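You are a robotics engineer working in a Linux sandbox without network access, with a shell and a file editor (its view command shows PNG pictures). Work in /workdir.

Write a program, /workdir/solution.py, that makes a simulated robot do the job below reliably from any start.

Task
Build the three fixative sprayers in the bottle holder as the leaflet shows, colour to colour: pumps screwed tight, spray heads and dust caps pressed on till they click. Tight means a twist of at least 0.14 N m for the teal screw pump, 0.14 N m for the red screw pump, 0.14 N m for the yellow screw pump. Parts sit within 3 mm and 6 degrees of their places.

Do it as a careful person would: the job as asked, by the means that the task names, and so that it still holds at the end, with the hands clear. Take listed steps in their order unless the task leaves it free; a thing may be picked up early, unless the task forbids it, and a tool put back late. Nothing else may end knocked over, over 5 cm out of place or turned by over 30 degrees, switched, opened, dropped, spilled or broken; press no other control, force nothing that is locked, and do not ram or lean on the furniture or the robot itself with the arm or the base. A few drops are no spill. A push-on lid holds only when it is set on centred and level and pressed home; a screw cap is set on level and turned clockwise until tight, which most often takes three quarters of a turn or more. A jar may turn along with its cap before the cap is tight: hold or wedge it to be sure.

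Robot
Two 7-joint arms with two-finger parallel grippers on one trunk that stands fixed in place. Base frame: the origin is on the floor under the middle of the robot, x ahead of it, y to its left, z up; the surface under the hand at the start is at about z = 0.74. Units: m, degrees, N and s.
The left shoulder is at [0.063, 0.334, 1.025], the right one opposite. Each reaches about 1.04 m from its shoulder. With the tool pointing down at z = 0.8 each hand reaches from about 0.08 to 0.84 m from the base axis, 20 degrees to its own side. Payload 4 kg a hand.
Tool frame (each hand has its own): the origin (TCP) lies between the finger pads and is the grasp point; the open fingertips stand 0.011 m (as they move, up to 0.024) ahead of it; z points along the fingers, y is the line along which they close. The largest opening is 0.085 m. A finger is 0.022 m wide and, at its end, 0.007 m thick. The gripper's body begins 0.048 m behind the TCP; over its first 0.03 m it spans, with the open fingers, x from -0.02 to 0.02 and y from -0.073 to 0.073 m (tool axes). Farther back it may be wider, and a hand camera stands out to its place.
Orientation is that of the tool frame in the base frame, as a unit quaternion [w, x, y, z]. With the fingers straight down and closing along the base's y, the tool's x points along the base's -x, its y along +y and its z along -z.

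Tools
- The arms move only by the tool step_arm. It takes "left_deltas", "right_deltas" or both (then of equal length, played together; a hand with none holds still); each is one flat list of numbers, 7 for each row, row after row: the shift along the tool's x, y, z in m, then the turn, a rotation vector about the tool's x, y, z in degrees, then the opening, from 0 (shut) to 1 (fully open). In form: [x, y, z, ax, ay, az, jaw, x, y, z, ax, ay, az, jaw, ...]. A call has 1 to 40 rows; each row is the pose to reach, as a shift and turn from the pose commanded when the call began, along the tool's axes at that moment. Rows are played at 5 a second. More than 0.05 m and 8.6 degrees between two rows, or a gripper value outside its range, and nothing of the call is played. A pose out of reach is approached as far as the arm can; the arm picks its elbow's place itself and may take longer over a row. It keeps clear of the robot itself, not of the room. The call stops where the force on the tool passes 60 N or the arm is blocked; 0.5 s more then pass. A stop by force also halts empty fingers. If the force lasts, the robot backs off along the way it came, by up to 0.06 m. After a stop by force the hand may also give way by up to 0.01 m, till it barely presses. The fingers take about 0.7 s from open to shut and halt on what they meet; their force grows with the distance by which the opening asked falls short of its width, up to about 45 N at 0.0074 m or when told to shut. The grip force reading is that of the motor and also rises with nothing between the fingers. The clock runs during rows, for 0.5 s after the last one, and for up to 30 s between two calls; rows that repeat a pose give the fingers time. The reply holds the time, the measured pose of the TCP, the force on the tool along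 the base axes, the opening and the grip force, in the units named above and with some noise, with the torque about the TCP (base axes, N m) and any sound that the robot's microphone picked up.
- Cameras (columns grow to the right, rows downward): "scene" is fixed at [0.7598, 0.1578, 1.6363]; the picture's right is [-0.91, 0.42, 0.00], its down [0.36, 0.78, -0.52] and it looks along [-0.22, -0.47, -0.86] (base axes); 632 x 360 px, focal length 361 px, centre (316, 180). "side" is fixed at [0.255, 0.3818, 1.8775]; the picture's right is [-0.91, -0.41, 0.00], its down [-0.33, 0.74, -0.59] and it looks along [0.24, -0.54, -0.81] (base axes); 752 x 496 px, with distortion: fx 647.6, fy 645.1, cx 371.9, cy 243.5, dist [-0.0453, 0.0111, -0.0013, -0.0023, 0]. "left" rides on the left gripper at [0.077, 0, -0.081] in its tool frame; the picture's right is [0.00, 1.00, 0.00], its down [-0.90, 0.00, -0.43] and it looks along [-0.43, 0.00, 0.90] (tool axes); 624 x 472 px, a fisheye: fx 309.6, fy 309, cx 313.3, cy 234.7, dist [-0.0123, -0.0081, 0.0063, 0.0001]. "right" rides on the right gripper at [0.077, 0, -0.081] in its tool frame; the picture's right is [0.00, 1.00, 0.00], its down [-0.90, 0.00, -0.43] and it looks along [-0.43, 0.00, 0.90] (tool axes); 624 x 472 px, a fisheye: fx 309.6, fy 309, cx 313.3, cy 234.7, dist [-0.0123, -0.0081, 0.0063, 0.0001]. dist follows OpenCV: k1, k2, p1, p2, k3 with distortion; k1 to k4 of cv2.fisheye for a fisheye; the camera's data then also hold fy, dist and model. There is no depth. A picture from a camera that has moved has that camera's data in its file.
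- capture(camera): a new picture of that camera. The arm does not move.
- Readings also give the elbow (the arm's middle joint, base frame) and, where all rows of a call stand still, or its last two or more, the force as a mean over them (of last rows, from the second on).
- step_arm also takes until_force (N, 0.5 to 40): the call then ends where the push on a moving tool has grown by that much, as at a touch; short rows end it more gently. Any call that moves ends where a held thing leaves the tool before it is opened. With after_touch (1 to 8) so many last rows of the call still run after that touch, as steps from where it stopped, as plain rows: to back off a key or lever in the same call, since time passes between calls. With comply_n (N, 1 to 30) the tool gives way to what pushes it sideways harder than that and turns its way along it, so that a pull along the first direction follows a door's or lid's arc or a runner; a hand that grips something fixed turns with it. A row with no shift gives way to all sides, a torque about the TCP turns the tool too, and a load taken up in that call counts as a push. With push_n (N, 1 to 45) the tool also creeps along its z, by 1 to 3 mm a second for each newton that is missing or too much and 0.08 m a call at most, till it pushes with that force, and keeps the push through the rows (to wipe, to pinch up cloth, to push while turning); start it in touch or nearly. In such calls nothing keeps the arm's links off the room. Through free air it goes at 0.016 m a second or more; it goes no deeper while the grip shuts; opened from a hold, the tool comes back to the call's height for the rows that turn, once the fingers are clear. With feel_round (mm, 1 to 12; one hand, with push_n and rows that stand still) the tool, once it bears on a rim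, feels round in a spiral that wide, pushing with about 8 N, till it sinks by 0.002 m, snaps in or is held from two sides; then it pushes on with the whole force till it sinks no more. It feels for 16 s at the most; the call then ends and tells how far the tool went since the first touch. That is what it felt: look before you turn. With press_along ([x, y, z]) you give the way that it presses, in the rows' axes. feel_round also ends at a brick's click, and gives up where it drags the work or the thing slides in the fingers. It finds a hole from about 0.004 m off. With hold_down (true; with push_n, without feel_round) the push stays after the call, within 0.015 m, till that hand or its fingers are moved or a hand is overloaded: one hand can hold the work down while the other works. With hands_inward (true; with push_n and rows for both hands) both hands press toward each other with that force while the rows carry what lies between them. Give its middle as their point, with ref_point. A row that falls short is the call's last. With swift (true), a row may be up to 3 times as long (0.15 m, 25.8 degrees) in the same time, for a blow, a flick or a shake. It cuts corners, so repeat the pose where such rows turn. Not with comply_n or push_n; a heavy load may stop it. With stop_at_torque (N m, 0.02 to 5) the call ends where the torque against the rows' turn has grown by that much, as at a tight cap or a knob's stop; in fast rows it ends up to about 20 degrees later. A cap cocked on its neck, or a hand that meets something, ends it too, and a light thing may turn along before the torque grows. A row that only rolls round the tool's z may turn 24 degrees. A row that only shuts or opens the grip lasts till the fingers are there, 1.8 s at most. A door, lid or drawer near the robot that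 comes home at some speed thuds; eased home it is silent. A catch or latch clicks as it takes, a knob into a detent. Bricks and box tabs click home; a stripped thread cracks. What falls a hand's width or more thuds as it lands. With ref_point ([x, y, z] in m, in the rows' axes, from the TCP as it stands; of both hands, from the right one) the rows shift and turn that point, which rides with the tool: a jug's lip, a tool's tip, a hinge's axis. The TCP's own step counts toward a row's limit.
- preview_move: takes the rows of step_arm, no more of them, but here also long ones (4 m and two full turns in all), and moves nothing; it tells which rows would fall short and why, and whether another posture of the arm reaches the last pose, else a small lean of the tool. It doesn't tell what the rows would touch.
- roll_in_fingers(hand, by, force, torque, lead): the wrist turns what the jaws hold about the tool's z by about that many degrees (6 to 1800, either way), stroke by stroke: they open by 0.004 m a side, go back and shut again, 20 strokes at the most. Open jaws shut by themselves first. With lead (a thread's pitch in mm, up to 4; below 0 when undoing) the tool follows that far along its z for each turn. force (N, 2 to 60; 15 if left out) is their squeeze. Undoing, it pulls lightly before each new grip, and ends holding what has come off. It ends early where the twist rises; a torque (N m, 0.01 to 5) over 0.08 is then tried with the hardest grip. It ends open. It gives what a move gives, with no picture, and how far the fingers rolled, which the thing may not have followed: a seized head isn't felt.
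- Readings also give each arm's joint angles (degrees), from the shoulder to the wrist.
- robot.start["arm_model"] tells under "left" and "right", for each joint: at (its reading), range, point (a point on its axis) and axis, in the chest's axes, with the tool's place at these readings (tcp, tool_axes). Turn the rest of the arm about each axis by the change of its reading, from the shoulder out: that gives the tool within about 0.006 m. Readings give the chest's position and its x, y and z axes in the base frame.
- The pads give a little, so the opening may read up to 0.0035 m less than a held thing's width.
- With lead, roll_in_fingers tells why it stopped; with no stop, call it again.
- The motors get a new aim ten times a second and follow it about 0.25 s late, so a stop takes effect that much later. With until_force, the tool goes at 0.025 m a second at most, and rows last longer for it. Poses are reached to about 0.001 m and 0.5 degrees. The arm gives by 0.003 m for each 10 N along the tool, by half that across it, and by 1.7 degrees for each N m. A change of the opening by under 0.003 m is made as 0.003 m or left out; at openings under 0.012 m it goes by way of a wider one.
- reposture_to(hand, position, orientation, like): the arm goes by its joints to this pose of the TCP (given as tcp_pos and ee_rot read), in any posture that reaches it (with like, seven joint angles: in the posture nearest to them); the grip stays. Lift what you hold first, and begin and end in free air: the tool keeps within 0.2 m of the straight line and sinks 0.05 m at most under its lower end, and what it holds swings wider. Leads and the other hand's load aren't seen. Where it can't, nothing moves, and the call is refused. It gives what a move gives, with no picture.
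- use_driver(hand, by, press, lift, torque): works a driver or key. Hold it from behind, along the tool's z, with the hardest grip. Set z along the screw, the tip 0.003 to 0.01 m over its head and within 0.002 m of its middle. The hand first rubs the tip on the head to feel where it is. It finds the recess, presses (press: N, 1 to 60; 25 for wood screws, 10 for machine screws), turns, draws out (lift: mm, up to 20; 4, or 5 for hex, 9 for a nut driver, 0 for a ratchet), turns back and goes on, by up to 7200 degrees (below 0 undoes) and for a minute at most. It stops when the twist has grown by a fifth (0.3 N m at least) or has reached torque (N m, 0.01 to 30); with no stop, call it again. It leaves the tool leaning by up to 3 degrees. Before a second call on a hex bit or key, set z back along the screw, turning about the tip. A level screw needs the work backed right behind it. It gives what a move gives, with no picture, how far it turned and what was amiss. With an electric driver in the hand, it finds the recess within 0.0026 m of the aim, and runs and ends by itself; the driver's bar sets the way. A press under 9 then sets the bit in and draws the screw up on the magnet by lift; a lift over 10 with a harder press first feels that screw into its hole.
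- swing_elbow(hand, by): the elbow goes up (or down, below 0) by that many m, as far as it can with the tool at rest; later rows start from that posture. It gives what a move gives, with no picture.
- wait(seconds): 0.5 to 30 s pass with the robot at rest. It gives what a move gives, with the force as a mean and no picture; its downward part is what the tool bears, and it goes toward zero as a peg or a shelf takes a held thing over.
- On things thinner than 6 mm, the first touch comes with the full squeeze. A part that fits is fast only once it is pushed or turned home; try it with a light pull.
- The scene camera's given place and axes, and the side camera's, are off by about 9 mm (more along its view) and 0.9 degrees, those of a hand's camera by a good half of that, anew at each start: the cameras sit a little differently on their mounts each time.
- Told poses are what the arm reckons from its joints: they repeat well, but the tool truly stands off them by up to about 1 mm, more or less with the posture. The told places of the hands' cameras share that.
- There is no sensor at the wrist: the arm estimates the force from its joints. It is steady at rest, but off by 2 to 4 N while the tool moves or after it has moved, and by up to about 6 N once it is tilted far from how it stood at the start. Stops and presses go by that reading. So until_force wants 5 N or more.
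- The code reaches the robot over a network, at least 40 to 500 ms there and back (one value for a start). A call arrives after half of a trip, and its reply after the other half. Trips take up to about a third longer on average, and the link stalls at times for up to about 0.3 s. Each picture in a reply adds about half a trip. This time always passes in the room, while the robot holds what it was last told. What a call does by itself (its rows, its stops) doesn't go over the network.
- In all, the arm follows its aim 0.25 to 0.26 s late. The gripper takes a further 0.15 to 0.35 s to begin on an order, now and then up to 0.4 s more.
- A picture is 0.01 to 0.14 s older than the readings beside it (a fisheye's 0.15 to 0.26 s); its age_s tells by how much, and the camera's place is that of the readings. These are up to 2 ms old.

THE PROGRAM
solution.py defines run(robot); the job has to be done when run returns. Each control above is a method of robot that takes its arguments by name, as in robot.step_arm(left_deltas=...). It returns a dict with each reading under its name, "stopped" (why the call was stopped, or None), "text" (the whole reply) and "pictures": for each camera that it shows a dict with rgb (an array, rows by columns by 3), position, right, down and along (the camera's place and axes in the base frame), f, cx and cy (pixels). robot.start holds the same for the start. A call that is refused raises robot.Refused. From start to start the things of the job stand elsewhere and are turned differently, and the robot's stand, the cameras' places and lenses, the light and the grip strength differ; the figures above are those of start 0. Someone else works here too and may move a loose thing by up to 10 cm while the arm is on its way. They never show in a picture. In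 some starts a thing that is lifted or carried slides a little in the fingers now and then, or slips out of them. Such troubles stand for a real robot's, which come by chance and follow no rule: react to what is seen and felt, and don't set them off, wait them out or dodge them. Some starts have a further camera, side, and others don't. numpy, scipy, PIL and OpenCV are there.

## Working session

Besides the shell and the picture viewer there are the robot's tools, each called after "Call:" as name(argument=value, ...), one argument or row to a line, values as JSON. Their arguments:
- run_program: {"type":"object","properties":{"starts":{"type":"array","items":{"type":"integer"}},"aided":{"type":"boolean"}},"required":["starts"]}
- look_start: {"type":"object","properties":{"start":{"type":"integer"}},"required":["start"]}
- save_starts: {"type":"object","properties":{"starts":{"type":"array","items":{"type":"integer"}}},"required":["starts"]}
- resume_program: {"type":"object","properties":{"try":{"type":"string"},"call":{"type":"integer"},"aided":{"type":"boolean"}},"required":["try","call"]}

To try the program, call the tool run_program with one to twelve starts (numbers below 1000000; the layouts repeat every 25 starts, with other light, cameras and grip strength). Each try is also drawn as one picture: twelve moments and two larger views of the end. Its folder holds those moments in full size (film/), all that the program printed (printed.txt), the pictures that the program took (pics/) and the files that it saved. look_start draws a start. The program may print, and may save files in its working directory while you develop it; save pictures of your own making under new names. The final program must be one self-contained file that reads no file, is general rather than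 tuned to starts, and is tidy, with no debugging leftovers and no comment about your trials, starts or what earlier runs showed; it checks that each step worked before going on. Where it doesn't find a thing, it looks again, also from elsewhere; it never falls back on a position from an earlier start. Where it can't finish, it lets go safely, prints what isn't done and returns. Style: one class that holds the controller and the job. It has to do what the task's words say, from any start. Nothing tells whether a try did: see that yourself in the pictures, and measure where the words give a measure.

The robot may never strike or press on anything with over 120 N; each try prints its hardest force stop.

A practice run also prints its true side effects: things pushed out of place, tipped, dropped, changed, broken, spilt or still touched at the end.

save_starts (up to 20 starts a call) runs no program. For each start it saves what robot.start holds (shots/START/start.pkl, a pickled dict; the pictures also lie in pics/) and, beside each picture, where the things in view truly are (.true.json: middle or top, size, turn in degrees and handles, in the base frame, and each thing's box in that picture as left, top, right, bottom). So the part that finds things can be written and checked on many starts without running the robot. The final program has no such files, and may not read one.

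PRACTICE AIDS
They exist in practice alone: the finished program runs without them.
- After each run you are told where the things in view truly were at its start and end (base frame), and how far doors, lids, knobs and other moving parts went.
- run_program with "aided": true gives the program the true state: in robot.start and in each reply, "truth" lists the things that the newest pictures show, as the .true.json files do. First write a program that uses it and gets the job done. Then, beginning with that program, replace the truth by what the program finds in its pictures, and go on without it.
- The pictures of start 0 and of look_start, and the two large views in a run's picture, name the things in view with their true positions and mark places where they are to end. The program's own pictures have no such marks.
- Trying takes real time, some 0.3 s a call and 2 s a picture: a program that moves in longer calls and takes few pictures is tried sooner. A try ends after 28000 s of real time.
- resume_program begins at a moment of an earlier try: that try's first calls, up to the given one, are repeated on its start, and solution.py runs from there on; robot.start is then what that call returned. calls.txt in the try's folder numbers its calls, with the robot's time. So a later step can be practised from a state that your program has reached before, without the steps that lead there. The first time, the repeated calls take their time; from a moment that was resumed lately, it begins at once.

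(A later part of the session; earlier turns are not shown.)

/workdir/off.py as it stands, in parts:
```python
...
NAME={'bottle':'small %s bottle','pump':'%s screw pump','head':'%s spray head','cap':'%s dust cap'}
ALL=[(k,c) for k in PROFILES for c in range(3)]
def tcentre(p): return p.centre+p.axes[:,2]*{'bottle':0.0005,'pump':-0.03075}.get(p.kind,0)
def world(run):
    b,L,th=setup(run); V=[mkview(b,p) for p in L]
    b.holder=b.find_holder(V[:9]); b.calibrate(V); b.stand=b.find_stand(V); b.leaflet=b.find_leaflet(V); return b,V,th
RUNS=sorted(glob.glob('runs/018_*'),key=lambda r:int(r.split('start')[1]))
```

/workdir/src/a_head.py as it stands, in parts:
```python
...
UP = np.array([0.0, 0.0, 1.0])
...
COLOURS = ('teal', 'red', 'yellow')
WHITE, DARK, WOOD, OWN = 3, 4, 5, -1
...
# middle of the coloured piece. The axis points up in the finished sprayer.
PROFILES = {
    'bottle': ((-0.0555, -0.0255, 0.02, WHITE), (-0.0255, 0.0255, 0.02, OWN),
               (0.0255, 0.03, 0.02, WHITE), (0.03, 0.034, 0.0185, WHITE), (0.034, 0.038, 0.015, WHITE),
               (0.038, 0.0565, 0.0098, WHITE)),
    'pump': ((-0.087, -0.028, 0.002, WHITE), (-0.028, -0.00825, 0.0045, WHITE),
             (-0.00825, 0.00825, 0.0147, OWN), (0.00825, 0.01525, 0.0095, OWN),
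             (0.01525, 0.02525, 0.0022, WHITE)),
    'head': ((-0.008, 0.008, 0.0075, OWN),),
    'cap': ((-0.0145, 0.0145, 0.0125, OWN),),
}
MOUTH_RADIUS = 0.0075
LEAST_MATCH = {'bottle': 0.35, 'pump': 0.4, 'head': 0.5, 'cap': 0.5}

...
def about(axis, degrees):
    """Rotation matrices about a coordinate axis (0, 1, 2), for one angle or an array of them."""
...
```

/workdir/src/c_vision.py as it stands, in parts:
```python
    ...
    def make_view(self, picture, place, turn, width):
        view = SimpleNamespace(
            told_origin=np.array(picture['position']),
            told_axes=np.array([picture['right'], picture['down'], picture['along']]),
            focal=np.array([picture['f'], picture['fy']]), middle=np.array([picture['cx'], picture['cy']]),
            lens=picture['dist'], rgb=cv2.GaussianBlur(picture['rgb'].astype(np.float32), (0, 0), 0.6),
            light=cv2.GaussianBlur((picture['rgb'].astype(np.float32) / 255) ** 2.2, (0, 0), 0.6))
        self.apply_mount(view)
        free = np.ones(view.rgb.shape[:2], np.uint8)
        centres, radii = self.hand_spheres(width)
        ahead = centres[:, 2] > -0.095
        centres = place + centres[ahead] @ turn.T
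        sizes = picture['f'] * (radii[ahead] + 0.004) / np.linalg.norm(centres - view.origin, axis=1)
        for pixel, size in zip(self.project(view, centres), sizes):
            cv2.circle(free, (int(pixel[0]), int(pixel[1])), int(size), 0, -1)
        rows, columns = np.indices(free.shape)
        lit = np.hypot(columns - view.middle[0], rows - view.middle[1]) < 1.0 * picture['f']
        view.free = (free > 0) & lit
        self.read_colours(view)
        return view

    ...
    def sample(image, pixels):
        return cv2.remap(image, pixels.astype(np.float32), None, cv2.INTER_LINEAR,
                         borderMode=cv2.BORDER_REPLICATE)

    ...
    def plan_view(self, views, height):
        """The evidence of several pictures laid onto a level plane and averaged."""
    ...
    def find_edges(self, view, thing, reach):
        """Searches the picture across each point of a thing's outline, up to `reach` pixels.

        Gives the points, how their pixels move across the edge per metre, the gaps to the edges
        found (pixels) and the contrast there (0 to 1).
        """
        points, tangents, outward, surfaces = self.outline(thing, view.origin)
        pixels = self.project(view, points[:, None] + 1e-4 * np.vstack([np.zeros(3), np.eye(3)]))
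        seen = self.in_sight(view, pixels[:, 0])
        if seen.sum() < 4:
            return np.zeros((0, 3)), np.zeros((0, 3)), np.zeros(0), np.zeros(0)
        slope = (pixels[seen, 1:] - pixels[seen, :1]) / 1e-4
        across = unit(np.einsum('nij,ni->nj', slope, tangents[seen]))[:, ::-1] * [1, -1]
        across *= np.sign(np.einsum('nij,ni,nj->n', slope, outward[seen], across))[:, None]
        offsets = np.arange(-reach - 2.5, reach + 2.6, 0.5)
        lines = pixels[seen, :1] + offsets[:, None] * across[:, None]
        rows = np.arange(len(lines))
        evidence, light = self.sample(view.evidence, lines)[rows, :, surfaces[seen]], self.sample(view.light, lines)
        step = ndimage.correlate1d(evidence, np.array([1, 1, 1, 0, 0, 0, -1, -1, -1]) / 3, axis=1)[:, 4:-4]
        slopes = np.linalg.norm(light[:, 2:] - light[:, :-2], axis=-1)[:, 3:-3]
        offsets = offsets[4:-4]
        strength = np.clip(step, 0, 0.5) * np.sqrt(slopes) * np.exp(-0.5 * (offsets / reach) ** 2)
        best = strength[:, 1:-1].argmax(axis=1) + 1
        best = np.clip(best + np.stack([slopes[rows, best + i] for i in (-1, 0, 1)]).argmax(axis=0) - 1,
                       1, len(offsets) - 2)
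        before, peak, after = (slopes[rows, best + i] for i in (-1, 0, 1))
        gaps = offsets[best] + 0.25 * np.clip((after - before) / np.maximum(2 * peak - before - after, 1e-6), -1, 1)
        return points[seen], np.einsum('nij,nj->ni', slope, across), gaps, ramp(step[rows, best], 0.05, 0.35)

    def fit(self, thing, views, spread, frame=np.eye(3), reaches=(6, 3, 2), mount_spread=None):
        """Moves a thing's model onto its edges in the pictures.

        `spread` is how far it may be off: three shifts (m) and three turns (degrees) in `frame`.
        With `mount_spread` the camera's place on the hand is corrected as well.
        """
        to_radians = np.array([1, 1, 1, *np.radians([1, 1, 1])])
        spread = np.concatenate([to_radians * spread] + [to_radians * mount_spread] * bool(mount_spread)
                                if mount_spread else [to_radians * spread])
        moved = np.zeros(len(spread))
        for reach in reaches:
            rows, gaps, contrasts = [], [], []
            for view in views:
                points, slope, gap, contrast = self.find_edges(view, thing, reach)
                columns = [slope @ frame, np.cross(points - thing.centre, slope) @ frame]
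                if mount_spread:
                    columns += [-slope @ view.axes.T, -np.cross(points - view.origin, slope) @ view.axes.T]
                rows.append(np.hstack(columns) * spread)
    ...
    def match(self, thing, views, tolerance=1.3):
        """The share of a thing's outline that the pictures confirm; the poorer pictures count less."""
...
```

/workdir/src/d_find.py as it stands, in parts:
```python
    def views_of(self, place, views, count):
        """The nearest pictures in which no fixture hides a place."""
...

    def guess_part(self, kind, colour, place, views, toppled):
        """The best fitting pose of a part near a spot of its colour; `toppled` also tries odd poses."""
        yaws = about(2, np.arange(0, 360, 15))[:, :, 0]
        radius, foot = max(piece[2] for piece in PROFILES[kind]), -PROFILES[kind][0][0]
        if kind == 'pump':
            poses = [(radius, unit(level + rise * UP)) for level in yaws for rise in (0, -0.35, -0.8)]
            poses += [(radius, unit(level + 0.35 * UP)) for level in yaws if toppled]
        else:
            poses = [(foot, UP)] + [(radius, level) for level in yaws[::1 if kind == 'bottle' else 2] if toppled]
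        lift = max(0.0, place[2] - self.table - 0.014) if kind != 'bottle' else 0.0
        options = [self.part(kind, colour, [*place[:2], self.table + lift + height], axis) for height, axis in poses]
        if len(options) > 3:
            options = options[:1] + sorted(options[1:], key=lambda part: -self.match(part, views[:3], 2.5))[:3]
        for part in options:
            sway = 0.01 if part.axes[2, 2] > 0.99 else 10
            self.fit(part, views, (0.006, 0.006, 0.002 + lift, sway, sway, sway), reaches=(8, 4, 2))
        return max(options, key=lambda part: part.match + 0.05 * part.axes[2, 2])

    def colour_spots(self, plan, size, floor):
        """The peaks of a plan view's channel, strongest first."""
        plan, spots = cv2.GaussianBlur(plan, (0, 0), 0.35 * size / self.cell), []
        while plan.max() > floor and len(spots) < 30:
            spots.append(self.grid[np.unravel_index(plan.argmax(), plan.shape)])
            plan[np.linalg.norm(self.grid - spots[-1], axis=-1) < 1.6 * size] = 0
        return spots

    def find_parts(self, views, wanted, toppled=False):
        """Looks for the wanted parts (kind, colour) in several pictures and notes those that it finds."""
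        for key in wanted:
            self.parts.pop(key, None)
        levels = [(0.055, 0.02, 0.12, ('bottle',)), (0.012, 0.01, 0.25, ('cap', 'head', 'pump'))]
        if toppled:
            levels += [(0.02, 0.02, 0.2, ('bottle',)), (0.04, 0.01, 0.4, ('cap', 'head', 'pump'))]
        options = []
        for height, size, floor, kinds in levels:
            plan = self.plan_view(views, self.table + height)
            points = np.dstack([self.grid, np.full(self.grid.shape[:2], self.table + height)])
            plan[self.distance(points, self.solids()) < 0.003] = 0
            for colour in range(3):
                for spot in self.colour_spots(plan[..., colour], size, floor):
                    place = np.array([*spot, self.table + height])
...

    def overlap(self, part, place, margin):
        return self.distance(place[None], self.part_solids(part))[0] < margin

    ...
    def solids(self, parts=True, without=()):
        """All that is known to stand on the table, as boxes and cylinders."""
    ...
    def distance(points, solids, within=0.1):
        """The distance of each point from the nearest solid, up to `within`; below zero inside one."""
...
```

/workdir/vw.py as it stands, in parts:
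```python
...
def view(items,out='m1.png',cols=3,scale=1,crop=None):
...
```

```bash
cd /workdir; python - <<'E'
f='/workdir/src/c_vision.py'; s=open(f).read()
s=s.replace("""lens=picture['dist'], rgb=cv2.GaussianBlur(picture['rgb'].astype(np.float32), (0, 0), 0.6),
            light=cv2.GaussianBlur((picture['rgb'].astype(np.float32) / 255) ** 2.2, (0, 0), 0.6))
""","""lens=picture['dist'], rgb=cv2.GaussianBlur(picture['rgb'].astype(np.float32), (0, 0), 0.6))
""")
s=s.replace("""evidence, light = self.sample(view.evidence, lines)[rows, :, surfaces[seen]], self.sample(view.light, lines)""","""evidence, rgb = self.sample(view.evidence, lines)[rows, :, surfaces[seen]], self.sample(view.rgb, lines)""")
s=s.replace("light[:, 2:] - light[:, :-2]","rgb[:, 2:] - rgb[:, :-2]")
s=s.replace("""        spread = np.concatenate([to_radians * spread] + [to_radians * mount_spread] * bool(mount_spread)
                                if mount_spread else [to_radians * spread])
""","""        spread = np.concatenate([to_radians * six for six in (spread, mount_spread) if six])
""")
open(f,'w').write(s)
f='/workdir/src/a_head.py'; s=open(f).read()
a=s.index("PROFILES = {"); b=s.index("LEAST_MATCH")
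s=s[:a]+'''PROFILES = {
    'bottle': ((-0.0555, -0.0255, 0.0197, WHITE), (-0.0255, 0.0255, 0.0197, OWN), (0.0255, 0.0295, 0.0197, WHITE),
               (0.0295, 0.0335, 0.018, WHITE), (0.0335, 0.0375, 0.0148, WHITE), (0.0375, 0.0565, 0.0098, WHITE)),
    'pump': ((-0.0868, -0.024, 0.0019, WHITE), (-0.024, -0.0078, 0.004, WHITE), (-0.0078, 0.0078, 0.0145, OWN),
             (0.0078, 0.015, 0.0094, OWN), (0.015, 0.0247, 0.002, WHITE)),
    'head': ((-0.0078, 0.0078, 0.0072, OWN),),
    'cap': ((-0.0142, 0.0142, 0.0121, OWN),),
}
MOUTH_RADIUS = 0.0073
'''+s[b:]
open(f,'w').write(s)
f='/workdir/src/d_find.py'; s=open(f).read()
a=s.index("    def guess_part"); b=s.index("    def overlap")
s=s[:a]+'''    def guess_part(self, kind, colour, place, views, toppled):
        """The best fitting pose of a part near a spot of its colour; `toppled` also tries odd poses."""
        yaws = about(2, np.arange(0, 360, 15))[:, :, 0]
        radius, foot = max(piece[2] for piece in PROFILES[kind]), -PROFILES[kind][0][0]
        if kind == 'pump':
            rises = (0, -0.35, -0.8, 0.35) if toppled else (0, -0.35, -0.8)
            poses = [(radius * UP, level + rise * UP) for level in yaws for rise in rises]
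        elif kind == 'bottle' and toppled:
            poses = [(radius * UP + shift * level, level) for level in yaws for shift in (-0.012, 0, 0.012)]
        elif kind == 'bottle':
            poses = [(foot * UP + shift, UP) for shift in [np.zeros(3), *0.008 * yaws[::3]]]
        else:
            poses = [(foot * UP, UP)] + [(radius * UP, level) for level in yaws[:12:2] if toppled]
        lift = max(0.0, place[2] - self.table - 0.02) if kind != 'bottle' else 0.0
        base = np.array([*place[:2], self.table + lift])
        options = [self.part(kind, colour, base + offset, axis) for offset, axis in poses]
        if len(options) > 3:
            options = options[:1] + sorted(options[1:], key=lambda part: -self.match(part, views[:3], 2.5))[:3]
        for part in options:
            sway = 0.01 if part.axes[2, 2] > 0.99 else 10
            self.fit(part, views, (0.006, 0.006, 0.002 + lift, sway, sway, sway), reaches=(8, 4, 2))
        return max(options, key=lambda part: part.match + 0.05 * part.axes[2, 2])

    def smooth(self, plan, size):
        return cv2.GaussianBlur(plan, (0, 0), size / self.cell)

    def spots(self, plan, height, spacing, floor):
        """The peaks of a plan view that lie outside all known things, strongest first."""
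        points = np.dstack([self.grid, np.full(plan.shape, self.table + height)])
        plan, spots = plan * (self.distance(points, self.solids()) > 0.003), []
        while plan.max() > floor and len(spots) < 12:
            spots.append(points[np.unravel_index(plan.argmax(), plan.shape)])
            plan[np.linalg.norm(points - spots[-1], axis=-1) < spacing] = 0
        return spots

    def find_parts(self, views, wanted, toppled=False):
        """Looks for the wanted parts (kind, colour) in several pictures and notes those that it finds."""
        for key in wanted:
            self.parts.pop(key, None)
        low, middle, high = (self.plan_view(views, self.table + height) for height in (0.012, 0.04, 0.088))
        shoulders = self.smooth(high[..., WHITE], 0.008) - self.smooth(high[..., WHITE], 0.03)
        options = []
        for colour in range(3):
            bands = self.smooth(middle[..., colour], 0.012)
            searches = [(['bottle'], False, self.spots(shoulders * np.sqrt(bands), 0.088, 0.03, 0.04)),
                        (['cap', 'head', 'pump'], toppled, self.spots(self.smooth(low[..., colour], 0.0035), 0.012, 0.016, 0.25))]
            if toppled:
                searches += [(['bottle'], True, self.spots(self.smooth(low[..., colour], 0.01), 0.02, 0.03, 0.25)),
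                             (['cap', 'head', 'pump'], True, self.spots(self.smooth(middle[..., colour], 0.0035), 0.04, 0.016, 0.4))]
            for kinds, odd, spots in searches:
                for place in spots:
                    near = self.views_of(place, views, 6)
                    for kind in kinds:
                        sure = [part for part in options if part.colour == colour and part.match > LEAST_MATCH[part.kind] + 0.25]
                        settled = any(part.kind == kind or self.overlap(part, place, 0.006) for part in sure)
                        if (kind, colour) in wanted and near and not settled:
                            options.append(self.guess_part(kind, colour, place, near, odd))
        for part in sorted(options, key=lambda option: -option.match):
            taken = any(self.overlap(other, part.centre, 0.003) for other in self.parts.values())
            if part.match > LEAST_MATCH[part.kind] and (part.kind, part.colour) not in self.parts and not taken:
                self.parts[part.kind, part.colour] = part
        self.options = options

'''+s[b:]
open(f,'w').write(s)
E
cat > tfind.py <<'E'
from off import *
for run in RUNS:
    b,V,th=world(run); t0=time.time(); b.find_parts(V,ALL); out=[]
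    for k,c in ALL:
        p=b.parts.get((k,c)); T=np.array(th[NAME[k]%COLOURS[c]]['centre'])
        if p is None: out.append(f'{k}{c} MISSING'); continue
        wrong=[o.match for o in b.options if (o.kind,o.colour)==(k,c) and np.linalg.norm(tcentre(o)-T)>0.01]
        out.append(f'{k[0]}{np.linalg.norm(tcentre(p)-T)*1000:.0f}/{p.match*100:.0f}/{max(wrong+[0])*100:.0f}')
    print(run[14:],' '.join(out),len(b.options),round(time.time()-t0,1))
    pickle.dump((b.holder,b.stand,b.leaflet,b.parts,b.table),open(f'w{run[14:]}.pkl','wb'))
E
python tfind.py
```

```text
0 b1/74/0 b1/78/0 b1/71/0 p2/84/0 p1/97/0 p2/95/0 h2/99/38 h2/99/36 h2/91/49 c3/81/0 c2/96/63 c1/97/0 16 2.4
1 b2/69/0 b2/75/0 b2/77/0 p2/94/0 p2/88/0 p1/90/0 h2/82/32 h2/98/38 h2/88/49 c2/100/0 c2/99/0 c2/99/0 15 2.5
2 b1/73/0 b1/69/0 b1/72/0 p2/96/0 pump1 MISSING p1/93/0 h1/90/28 h1/99/0 h2/91/30 c3/83/62 c2/98/0 c1/81/54 27 5.3
3 b2/77/0 b1/72/0 b1/65/0 p1/86/0 p1/86/0 p1/87/0 h2/92/0 h2/99/44 h1/90/0 c2/96/0 c2/97/0 c2/98/0 13 2.4
5 b2/79/0 b3/73/0 b2/75/0 p0/93/0 p1/94/0 p1/93/0 h2/100/38 h2/89/33 h2/96/40 c3/88/58 c2/96/0 c2/97/0 17 2.5
6 b1/80/0 b1/76/0 b1/74/0 p1/93/0 p2/94/0 p2/96/0 h1/84/37 h1/93/0 h1/84/41 c2/99/0 c1/97/0 c2/90/65 15 2.4
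7 b2/73/0 b2/78/0 b2/71/0 p2/94/0 p2/80/0 p1/94/0 h3/92/35 h3/91/47 h2/85/36 c3/91/0 c2/98/0 c2/98/53 17 2.3
8 b2/79/0 b2/65/0 b2/71/0 p2/84/0 pump1 MISSING p2/94/0 h2/95/50 h2/93/0 h2/85/40 c3/87/0 c2/100/0 c2/99/0 23 5.4
9 b1/75/0 b1/76/0 b1/73/0 p1/95/0 p2/92/0 p1/93/0 h2/89/43 h1/96/0 h2/95/0 c2/96/60 c3/99/0 c2/98/0 14 2.3
10 b1/70/0 b2/66/0 b1/69/0 p2/92/0 p2/95/0 p1/94/0 h1/82/33 h1/99/37 h2/87/37 c2/98/0 cap1 MISSING c1/96/0 26 2.5
11 b1/74/0 b2/63/0 b2/74/0 p1/84/0 p2/92/0 p1/78/0 h2/82/0 h2/99/41 h2/88/0 c2/99/0 c2/98/0 c2/92/17 14 2.3
24 b2/65/0 b1/74/0 b1/71/0 p1/70/0 p2/96/38 p1/90/0 h2/95/38 h2/84/44 h1/90/35 c2/98/43 c1/78/0 c2/91/57 25 4.7
```

```bash
cd /workdir; ls; ls src runs; wc -l src/*.py; cat src/a_head.py src/b_init.py
```

```text
base.py
cal0.py
cal4.pkl
cam.py
col.py
core.py
kin.py
lay.py
m1.png
m2.png
m3.png
mont.py
off.py
pics
runs
shots
solution.py
src
start0
summ.py
t1.py
t2.py
t_collect.py
tfind.py
vw.py
w0.pkl
w1.pkl
w10.pkl
w11.pkl
w2.pkl
w24.pkl
w3.pkl
w5.pkl
w6.pkl
w7.pkl
w8.pkl
w9.pkl
runs:
003_start3
004_start4
005_start4
006_start4
007_start4
008_start4
009_start4
010_start4
011_start4
012_start4
013_start4
014_start4
015_start4
016_start4
017_start4
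018_start0
018_start1
018_start10
018_start11
018_start2
018_start24
018_start3
018_start5
018_start6
018_start7
018_start8
018_start9

src:
a_head.py
b_init.py
c_vision.py
d_find.py
   76 src/a_head.py
   36 src/b_init.py
  320 src/c_vision.py
  111 src/d_find.py
  543 total
"""Builds the three fixative sprayers in the bottle holder, colour to colour.

The right arm does the work. Its camera is calibrated on the holder, and every thing is found by
fitting a model of its outline to that camera's pictures. Lengths are in m, angles in degrees.
"""
from itertools import permutations
from types import SimpleNamespace

import cv2
import numpy as np
from scipy import ndimage
from scipy.spatial.transform import Rotation

UP = np.array([0.0, 0.0, 1.0])
DOWN = np.diag([-1.0, 1.0, -1.0])
FULL_OPENING = 0.085
CAMERA_IN_TOOL = np.array([0.077, 0.0, -0.081])
NOMINAL_TABLE = 0.74

# Channels of the evidence that is drawn from a picture. OWN stands for a part's own colour.
COLOURS = ('teal', 'red', 'yellow')
WHITE, DARK, WOOD, OWN = 3, 4, 5, -1

# Parts are stacks of cylinders (from, to, radius, surface), measured along the axis from the
# middle of the coloured piece. The axis points up in the finished sprayer.
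PROFILES = {
    'bottle': ((-0.0555, -0.0255, 0.0197, WHITE), (-0.0255, 0.0255, 0.0197, OWN), (0.0255, 0.0295, 0.0197, WHITE),
               (0.0295, 0.0335, 0.018, WHITE), (0.0335, 0.0375, 0.0148, WHITE), (0.0375, 0.0565, 0.0098, WHITE)),
    'pump': ((-0.0868, -0.024, 0.0019, WHITE), (-0.024, -0.0078, 0.004, WHITE), (-0.0078, 0.0078, 0.0145, OWN),
             (0.0078, 0.015, 0.0094, OWN), (0.015, 0.0247, 0.002, WHITE)),
    'head': ((-0.0078, 0.0078, 0.0072, OWN),),
    'cap': ((-0.0142, 0.0142, 0.0121, OWN),),
}
MOUTH_RADIUS = 0.0073
LEAST_MATCH = {'bottle': 0.35, 'pump': 0.4, 'head': 0.5, 'cap': 0.5}

# The holder's origin is the middle of its top face, the stand's that of its rail,
# the leaflet's the middle of its lower edge.
HOLDER_HEIGHT, SOCKET_DEPTH, SOCKET_PITCH, SOCKET_RADIUS = 0.03, 0.022, 0.085, 0.0225
LABEL_OFFSET, LABEL_HALF = -0.032, (0.006, 0.03)
STAND_HEIGHT, RAIL_HALF = 0.092, (0.085, 0.022)
LEAFLET_HALF_WIDTH, LEAFLET_LEAN = 0.21, 30


def unit(vector):
    vector = np.asarray(vector, float)
    return vector / (np.linalg.norm(vector, axis=-1, keepdims=True) + 1e-12)


def about(axis, degrees):
    """Rotation matrices about a coordinate axis (0, 1, 2), for one angle or an array of them."""
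    angle = np.radians(np.asarray(degrees, float))
    matrix = np.zeros(angle.shape + (3, 3))
    i, j = (axis + 1) % 3, (axis + 2) % 3
    matrix[..., axis, axis] = 1
    matrix[..., i, i] = matrix[..., j, j] = np.cos(angle)
    matrix[..., j, i] = np.sin(angle)
    matrix[..., i, j] = -np.sin(angle)
    return matrix


def angle_between(a, b):
    return np.degrees(np.arccos(np.clip(np.sum(unit(a) * unit(b), axis=-1), -1, 1)))


def frame_along(axis):
    """A right-handed frame (columns) with the given third axis; the first is level if it can be."""
    first = unit(np.cross(UP if abs(axis[2]) < 0.9 else [0.0, 1.0, 0.0], axis))
    return np.column_stack([first, np.cross(axis, first), axis])


def ramp(value, low, high):
    return np.clip((value - low) / (high - low), 0, 1)


class SprayerBuilder:
    """Controller and job: looks, plans, moves, and checks each step."""

    def __init__(self, robot):
        self.robot = robot
        self.state = robot.start
        self.mount = np.zeros(6)
        self.table = NOMINAL_TABLE
        self.table_tint = None
        self.cell = 0.003
        self.grid = np.dstack(np.mgrid[0.24:1.05:self.cell, -0.93:0.24:self.cell])
        self.holder = self.stand = self.leaflet = None
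        self.parts = {}
        self.clutter = []

    @staticmethod
    def finger_reach(width):
        """How far the fingertips stand ahead of the TCP at an opening."""
        return np.sqrt(0.0571 ** 2 - (0.0376 - (FULL_OPENING - width) / 2) ** 2) - 0.032

    def hand_spheres(self, width):
        """Spheres that fill the hand and wrist at an opening: centres in the tool frame, and radii."""
        tip, pad = self.finger_reach(width), width / 2
        corner, knuckle = np.array([pad + 0.024, tip - 0.053]), np.array([0.056 + 0.12 * width, tip - 0.094])
        finger = [(0.011, pad + y, tip - z, 0.0) for y, z in ((0, 0), (0.007, 0), (0.0135, 0.007), (0, 0.01))]
        finger += [(0.0, pad + 0.0035, tip - 0.0035, 0.0035)]
        finger += [(0.005, pad + 0.007, tip - z, 0.007) for z in (0.01, 0.02, 0.03, 0.04)]
        finger += [(0.011, pad + 0.009, tip - 0.048, 0.009), (0.011, pad / 2 + 0.008, tip - 0.068, 0.009)]
        finger += [(0.005, *(corner + share * (knuckle - corner)), 0.011) for share in (0, 0.33, 0.67, 1)]
        spheres = [(sx * x, sy * y, z, r) for x, y, z, r in finger for sx in (1, -1) for sy in (1, -1)]
        spheres += [(0, y, z, 0.02) for y, z in ((-0.008, -0.068), (0.008, -0.068), (-0.024, -0.085), (0.024, -0.085))]
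        spheres += [(*(0.028 * out[:2]), -0.112, 0.012) for out in about(2, np.arange(0, 360, 45))[:, :, 0]]
        spheres += [(0, 0, -z, 0.041) for z in np.arange(0.14, 0.29, 0.025)] + [(0, 0, -0.31, 0.06)]
        spheres += [(-0.04, 0, -0.104, 0.029), (0.083, 0, -0.1, 0.022), (0.055, 0, -0.118, 0.01)]
        spheres += [(0.06, y, -0.155, 0.025) for y in (-0.025, 0, 0.025)]
        spheres = np.unique(np.array(spheres).round(5) + 0.0, axis=0)
        return spheres[:, :3], spheres[:, 3]
```

```bash
cd /workdir; cat src/c_vision.py
```

```text
    # ------------------------------------------------------------------ pictures

    def look(self):
        """Takes a picture with the working hand's camera."""
        picture = self.robot.capture(camera='right')['pictures']['right']
        return self.make_view(picture, *self.pose(), self.width())

    def make_view(self, picture, place, turn, width):
        view = SimpleNamespace(
            told_origin=np.array(picture['position']),
            told_axes=np.array([picture['right'], picture['down'], picture['along']]),
            focal=np.array([picture['f'], picture['fy']]), middle=np.array([picture['cx'], picture['cy']]),
            lens=picture['dist'], rgb=cv2.GaussianBlur(picture['rgb'].astype(np.float32), (0, 0), 0.6))
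        self.apply_mount(view)
        free = np.ones(view.rgb.shape[:2], np.uint8)
        centres, radii = self.hand_spheres(width)
        ahead = centres[:, 2] > -0.095
        centres = place + centres[ahead] @ turn.T
        sizes = picture['f'] * (radii[ahead] + 0.004) / np.linalg.norm(centres - view.origin, axis=1)
        for pixel, size in zip(self.project(view, centres), sizes):
            cv2.circle(free, (int(pixel[0]), int(pixel[1])), int(size), 0, -1)
        rows, columns = np.indices(free.shape)
        lit = np.hypot(columns - view.middle[0], rows - view.middle[1]) < 1.0 * picture['f']
        view.free = (free > 0) & lit
        self.read_colours(view)
        return view

    def apply_mount(self, view):
        view.origin = view.told_origin + self.mount[:3] @ view.told_axes
        view.axes = Rotation.from_rotvec(self.mount[3:]).as_matrix().T @ view.told_axes

    def read_colours(self, view):
        """Turns a picture into evidence per surface; the wooden table gives the white balance."""
        log = np.log(view.rgb + 8)
        redness, blueness = log[..., 0] - log[..., 1], log[..., 2] - log[..., 1]
        if self.table_tint is None:
            table = view.free & (view.rgb[..., 1] > 50) & (redness - blueness > 0.1)
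            self.table_tint = np.median(redness[table]), np.median(blueness[table])
        redness, blueness = redness - self.table_tint[0], blueness - self.table_tint[1]
        off_wood = redness + 0.7 * blueness
        cool = ramp(-off_wood, 0.08, 0.25)
        neutral = ramp(np.abs(off_wood), 0.2, 0.1)
        view.evidence = np.stack([
            cool * ramp(blueness, -0.15, 0.0) * ramp(-redness, 0.15, 0.3),
            ramp(off_wood, 0.15, 0.4),
            cool * ramp(-blueness, 0.12, 0.3),
            neutral * ramp(blueness - redness, 0.06, 0.2) * ramp(view.rgb[..., 1], 35, 60),
            -log.mean(axis=-1),
            neutral * ramp(redness - blueness, 0.05, 0.25)], axis=-1).astype(np.float32)

    @staticmethod
    def project(view, points):
        local = (points - view.origin) @ view.axes.T
        radius = np.hypot(local[..., 0], local[..., 1]) + 1e-12
        angle = np.arctan2(radius, local[..., 2])
        bent = angle * np.polyval([*view.lens[3::-1], 1.0], np.minimum(angle, 1.3) ** 2)
        return local[..., :2] * (bent / radius)[..., None] * view.focal + view.middle

    @staticmethod
    def in_sight(view, pixels):
        """Which pixels lie in the picture and are not covered by the fingers."""
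        height, width = view.free.shape
        column, row = pixels[..., 0].astype(int), pixels[..., 1].astype(int)
        inside = (column > 2) & (column < width - 3) & (row > 2) & (row < height - 3)
        return inside & view.free[row.clip(0, height - 1), column.clip(0, width - 1)]

    @staticmethod
    def sample(image, pixels):
        return cv2.remap(image, pixels.astype(np.float32), None, cv2.INTER_LINEAR,
                         borderMode=cv2.BORDER_REPLICATE)

    def behind_leaflet(self, points, eye):
        if self.leaflet is None:
            return np.zeros(points.shape[:-1], bool)
        sheet = self.leaflet.axes @ about(1, LEAFLET_LEAN - 90)
        points, eye = (points - self.leaflet.centre) @ sheet, (eye - self.leaflet.centre) @ sheet
        crossing = eye[1] + (points[..., 1] - eye[1]) * eye[2] / np.maximum(eye[2] - points[..., 2], 1e-6)
        return (points[..., 2] < 0) & (np.abs(crossing) < LEAFLET_HALF_WIDTH)

    def plan_view(self, views, height):
        """The evidence of several pictures laid onto a level plane and averaged."""
        points = np.dstack([self.grid, np.full(self.grid.shape[:2], height)])
        total, count = 0.0, 0.0
        for view in views:
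            pixels = self.project(view, points)
            distance = np.linalg.norm(points - view.origin, axis=-1)
            seen = self.in_sight(view, pixels) & ~self.behind_leaflet(points, view.origin)
            weight = (seen * (0.3 / distance) ** 2).astype(np.float32)[..., None]
            total, count = total + weight * self.sample(view.evidence, pixels), count + weight
        return total / np.maximum(count, 0.3)

    # ------------------------------------------------------------------ outlines

    @staticmethod
    def ring(centre, radius, surface, count=24):
        """A level circle: points, tangents, outward directions and the surface inside."""
        out = about(2, np.arange(count) * 360 / count)[:, :, 0]
        return centre + radius * out, np.cross(UP, out), out, np.full(count, surface)

    @staticmethod
    def rectangle(centre, half, surface, spacing, axes=np.eye(3)):
        """The border of a rectangle in the plane of the first two axes, in the form of `ring`."""
        sides = []
        for across, along in ((0, 1), (1, 0)):
            count = max(2, int(2 * half[along] / spacing))
            steps = ((np.arange(count) + 0.5) / count * 2 - 1)[:, None] * half[along] * axes[:, along]
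            for out in (axes[:, across], -axes[:, across]):
                sides.append((centre + half[across] * out + 0.9 * steps, np.tile(axes[:, along], (count, 1)),
                              np.tile(out, (count, 1)), np.full(count, surface)))
        return tuple(np.concatenate(column) for column in zip(*sides))

    def fixture(self, kind, centre, yaw, slots=None):
        """The holder, the pump stand or the leaflet: its edges, and boxes that enclose it."""
        level = np.eye(3)
        if kind == 'holder':
            edges = []
            for y, colour in zip(SOCKET_PITCH * np.array([1, 0, -1]), slots):
                edges += [self.ring([0, y, 0], SOCKET_RADIUS, DARK, 40),
                          self.rectangle([LABEL_OFFSET, y, 0], LABEL_HALF, colour, 0.004)]
            boxes = [((0, 0, -0.015), (0.04, 0.13, 0.015), level), ((0, 0, -0.026), (0.01, 0.15, 0.004), level)]
        elif kind == 'stand':
            edges = [self.rectangle(np.zeros(3), RAIL_HALF, WOOD, 0.005)]
            edges += [self.ring([x, 0, 0], 0.006, DARK, 8) for x in (-0.055, 0, 0.055)]
            boxes = [((0, 0, -0.046), (*RAIL_HALF, 0.046), level), ((0, 0, -0.088), (0.085, 0.04, 0.004), level)]
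        else:
            sheet = about(1, LEAFLET_LEAN - 90)
            edges = [self.rectangle(0.148 * sheet[:, 0], (0.148, LEAFLET_HALF_WIDTH), WHITE, 0.008, sheet)]
            edges = [tuple(column[edges[0][0][:, 2] < 0.1] for column in edges[0])]
            boxes = [(sheet @ [0.148, 0, -0.03], (0.156, LEAFLET_HALF_WIDTH, 0.03), sheet),
                     ((0.15, 0, 0.08), (0.05, LEAFLET_HALF_WIDTH, 0.09), level)]
        return SimpleNamespace(kind=kind, centre=np.array(centre, float), axes=about(2, yaw), slots=slots,
                               edges=tuple(np.concatenate(column) for column in zip(*edges)), boxes=boxes)

    @staticmethod
    def part(kind, colour, centre, axis):
        return SimpleNamespace(kind=kind, colour=colour, centre=np.array(centre, float),
                               axes=frame_along(unit(axis)), match=0.0)

    def outline(self, thing, eye):
        """The edges of a thing that show from a place: points, tangents, outward directions, surfaces."""
        if thing.kind not in PROFILES:
            points, tangents, outward, surfaces = thing.edges
            return thing.centre + points @ thing.axes.T, tangents @ thing.axes.T, outward @ thing.axes.T, surfaces
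        axis = thing.axes[:, 2]
        height = (eye - thing.centre) @ axis
        aside = eye - thing.centre - height * axis + 1e-6 * thing.axes[:, 0]
        axes = np.column_stack([unit(aside), np.cross(axis, unit(aside)), axis])
        points, tangents, outward, surfaces = self.part_outline(thing.kind, np.linalg.norm(aside), height)
        return (thing.centre + points @ axes.T, tangents @ axes.T, outward @ axes.T,
                np.where(surfaces == OWN, thing.colour, surfaces))

    def part_outline(self, kind, aside, height):
        """A part's outline in its own frame, seen from (aside, 0, height)."""
        eye, profile, pieces = np.array([aside, 0, height]), PROFILES[kind], []
        for index, (low, high, radius, _) in enumerate(profile):
            limb = np.degrees(np.arccos(min(1.0, radius / aside)))
            count = int((high - low) * np.sin(np.arctan2(aside, abs(height))) / 0.0025 + 0.5) if limb > 0 else 0
            along = (low + (np.arange(count) + 0.5) / max(count, 1) * (high - low))[:, None] * UP
            for out in about(2, [limb, -limb])[:, :, 0]:
                pieces.append((radius * out + along, 0 * along + UP, 0 * along + out, index))
            turns = np.linspace(-177, 183, 8 if radius < 0.005 else 32, endpoint=False)
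            for end, sign in ((low, -1), (high, 1)):
                face_shows = sign * (height - end) > 0
                out = about(2, turns[(np.abs(turns) > limb) == face_shows])[:, :, 0]
                pieces.append((radius * out + end * UP, np.cross(UP, out), out + sign * UP, index))
        points, tangents, outward = (np.concatenate([piece[i] for piece in pieces]) for i in range(3))
        owner = np.concatenate([np.full(len(piece[0]), piece[3]) for piece in pieces])
        low, high, radius, surface = np.array(profile).T
        normal = unit(np.cross(tangents, points - eye))
        normal *= np.sign(np.sum(normal * outward, axis=1))[:, None]
        # An edge shows where the ray just inside it meets its own piece first, and the ray just
        # outside meets another surface or nothing.
        ray = (points + np.array([-0.0001, 0.0005])[:, None, None] * normal - eye)[:, :, None]
        ends = np.sort([(low - height) / (ray[..., 2] + 1e-9), (high - height) / (ray[..., 2] + 1e-9)], axis=0)
        nearest = np.clip(-aside * ray[..., 0] / (ray[..., 0] ** 2 + ray[..., 1] ** 2), *ends)
        hits = np.hypot(aside + nearest * ray[..., 0], nearest * ray[..., 1]) < radius
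        first = np.where(hits, np.abs(height - (low + high) / 2), np.inf).argmin(axis=-1)
        keep = (first[0] == owner) & ~(hits[1].any(axis=-1) & (surface[first[1]] == surface[owner]))
        edges = [(points[keep], tangents[keep], normal[keep], surface[owner][keep].astype(int))]
        if kind == 'bottle' and height - high[-1] > 0.5 * aside:
            edges.append(self.ring(high[-1] * UP, MOUTH_RADIUS, DARK, 32))
        return tuple(np.concatenate(column) for column in zip(*edges))

    def find_edges(self, view, thing, reach):
        """Searches the picture across each point of a thing's outline, up to `reach` pixels.

        Gives the points, how their pixels move across the edge per metre, the gaps to the edges
        found (pixels) and the contrast there (0 to 1).
        """
        points, tangents, outward, surfaces = self.outline(thing, view.origin)
        pixels = self.project(view, points[:, None] + 1e-4 * np.vstack([np.zeros(3), np.eye(3)]))
        seen = self.in_sight(view, pixels[:, 0])
        if seen.sum() < 4:
            return np.zeros((0, 3)), np.zeros((0, 3)), np.zeros(0), np.zeros(0)
        slope = (pixels[seen, 1:] - pixels[seen, :1]) / 1e-4
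        across = unit(np.einsum('nij,ni->nj', slope, tangents[seen]))[:, ::-1] * [1, -1]
        across *= np.sign(np.einsum('nij,ni,nj->n', slope, outward[seen], across))[:, None]
        offsets = np.arange(-reach - 2.5, reach + 2.6, 0.5)
        lines = pixels[seen, :1] + offsets[:, None] * across[:, None]
        rows = np.arange(len(lines))
        evidence, rgb = self.sample(view.evidence, lines)[rows, :, surfaces[seen]], self.sample(view.rgb, lines)
        step = ndimage.correlate1d(evidence, np.array([1, 1, 1, 0, 0, 0, -1, -1, -1]) / 3, axis=1)[:, 4:-4]
        slopes = np.linalg.norm(rgb[:, 2:] - rgb[:, :-2], axis=-1)[:, 3:-3]
        offsets = offsets[4:-4]
        strength = np.clip(step, 0, 0.5) * np.sqrt(slopes) * np.exp(-0.5 * (offsets / reach) ** 2)
        best = strength[:, 1:-1].argmax(axis=1) + 1
        best = np.clip(best + np.stack([slopes[rows, best + i] for i in (-1, 0, 1)]).argmax(axis=0) - 1,
                       1, len(offsets) - 2)
        before, peak, after = (slopes[rows, best + i] for i in (-1, 0, 1))
        gaps = offsets[best] + 0.25 * np.clip((after - before) / np.maximum(2 * peak - before - after, 1e-6), -1, 1)
        return points[seen], np.einsum('nij,nj->ni', slope, across), gaps, ramp(step[rows, best], 0.05, 0.35)

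    def fit(self, thing, views, spread, frame=np.eye(3), reaches=(6, 3, 2), mount_spread=None):
        """Moves a thing's model onto its edges in the pictures.

        `spread` is how far it may be off: three shifts (m) and three turns (degrees) in `frame`.
        With `mount_spread` the camera's place on the hand is corrected as well.
        """
        to_radians = np.array([1, 1, 1, *np.radians([1, 1, 1])])
        spread = np.concatenate([to_radians * six for six in (spread, mount_spread) if six])
        moved = np.zeros(len(spread))
        for reach in reaches:
            rows, gaps, contrasts = [], [], []
            for view in views:
                points, slope, gap, contrast = self.find_edges(view, thing, reach)
                columns = [slope @ frame, np.cross(points - thing.centre, slope) @ frame]
                if mount_spread:
                    columns += [-slope @ view.axes.T, -np.cross(points - view.origin, slope) @ view.axes.T]
                rows.append(np.hstack(columns) * spread)
                gaps.append(gap)
                contrasts.append(contrast)
            rows, gaps, contrasts = np.vstack(rows), np.concatenate(gaps), np.concatenate(contrasts)
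            step = np.zeros(len(spread))
            for scale in np.geomspace(reach, max(0.4, reach / 6), 6):
                weighted = rows.T * contrasts / (1 + ((gaps - rows @ step) / scale) ** 2)
                step = np.linalg.solve(weighted @ rows + np.eye(len(spread)), weighted @ gaps - moved)
            moved += step
            step = step * spread
            thing.centre = thing.centre + frame @ step[:3]
            thing.axes = Rotation.from_rotvec(frame @ step[3:6]).as_matrix() @ thing.axes
            if mount_spread:
                self.mount = self.mount + step[6:]
                for view in views:
                    self.apply_mount(view)
        thing.match = self.match(thing, views)
        return thing

    def match(self, thing, views, tolerance=1.3):
        """The share of a thing's outline that the pictures confirm; the poorer pictures count less."""
        shares, weights = [], []
        for view in views:
            points, _, gaps, contrast = self.find_edges(view, thing, 2 * tolerance)
            if len(points) >= 16:
                shares.append(np.mean(contrast * ramp(np.abs(gaps), 1.5 * tolerance, 0.7 * tolerance)))
                weights.append(len(points) / np.linalg.norm(thing.centre - view.origin) ** 2)
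        if not shares:
            return 0.0
        weights = np.array(weights) * (np.array(shares) + 0.15)
        return float(np.average(shares, weights=weights))

    # ------------------------------------------------------------------ finding things

    def match_patches(self, plan, patches, yaws):
        """The best place and yaw for a pattern of rectangles (surface, middle, half size, weight)."""
        reach = int(max(np.hypot(*(np.abs(middle) + half)) for _, middle, half, _ in patches) / self.cell) + 1
        offsets = self.cell * np.dstack(np.mgrid[-reach:reach + 1, -reach:reach + 1])
        best = (-np.inf, None, None)
        for yaw in yaws:
            local, kernels = offsets @ about(2, yaw)[:2, :2], {}
            for surface, middle, half, weight in patches:
                inside = ramp(np.abs(local - middle) - half, self.cell / 2, -self.cell / 2).prod(axis=-1)
                kernels[surface] = kernels.get(surface, 0) + weight * inside / inside.sum()
            score = sum(cv2.filter2D(plan[..., surface], -1, kernel, borderType=cv2.BORDER_CONSTANT)
                        for surface, kernel in kernels.items())
            index = np.unravel_index(score.argmax(), score.shape)
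            if score[index] > best[0]:
                best = (score[index], self.grid[index], yaw)
        return best

    def find_holder(self, views):
        """Finds the holder by its row of three coloured labels."""
        height = self.table + HOLDER_HEIGHT
        plan, options = self.plan_view(views, height), []
        for slots in permutations(range(3)):
            patches = [(colour, (LABEL_OFFSET + x, y), LABEL_HALF, weight)
                       for y, colour in zip(SOCKET_PITCH * np.array([1, 0, -1]), slots)
                       for x, weight in ((0, 1 / 3), (0.02, -1 / 6), (-0.025, -1 / 6))]
            options.append((*self.match_patches(plan, patches, range(-20, 21, 4)), slots))
        score, place, yaw, slots = max(options, key=lambda option: option[0])
        return self.fixture('holder', [*place, height], yaw, slots) if score > 0.2 else None

    def calibrate(self, views):
        """Fits the holder's place and the camera's mount together, and takes the table's height from it."""
        self.fit(self.holder, views, (0.01, 0.01, 0.003, 0.01, 0.01, 3), reaches=(12, 8, 5, 3, 2, 2),
                 mount_spread=(0.006, 0.006, 0.006, 0.6, 0.6, 0.6))
        self.table = self.holder.centre[2] - HOLDER_HEIGHT

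    def find_stand(self, views):
        height = self.table + STAND_HEIGHT
        patches = [(WOOD, (0, 0), RAIL_HALF, 1.0)]
        patches += [(WOOD, (0, y), (0.085, 0.01), -0.3) for y in (-0.034, 0.034)]
        patches += [(WOOD, (x, 0), (0.01, 0.022), -0.2) for x in (-0.097, 0.097)]
        plan, options = self.plan_view(views, height), []
        for _ in range(3):
            _, place, yaw = self.match_patches(plan, patches, range(-90, 90, 6))
            stand = self.fixture('stand', [*place, height], yaw)
            options.append(self.fit(stand, views, (0.01, 0.01, 0.001, 0.01, 0.01, 5), reaches=(8, 4, 2)))
            plan[np.linalg.norm(self.grid - place, axis=-1) < 0.08] = 0
        stand = max(options, key=lambda option: option.match)
        return stand if stand.match > 0.3 else None

    def find_leaflet(self, views):
        height = self.table + 0.006
        patches = [(WHITE, (0.02, 0), (0.02, LEAFLET_HALF_WIDTH), 1.0), (WHITE, (-0.02, 0), (0.02, 0.24), -1.0)]
        patches += [(WHITE, (0.01, y), (0.01, 0.02), -0.15) for y in (-0.235, 0.235)]
        score, place, yaw = self.match_patches(self.plan_view(views, height), patches, range(-45, 46, 3))
        leaflet = self.fixture('leaflet', [*place, height], yaw)
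        self.fit(leaflet, views, (0.01, 0.02, 0.001, 0.01, 0.01, 3), reaches=(10, 5, 2))
        return leaflet if score > 0.25 else None
```

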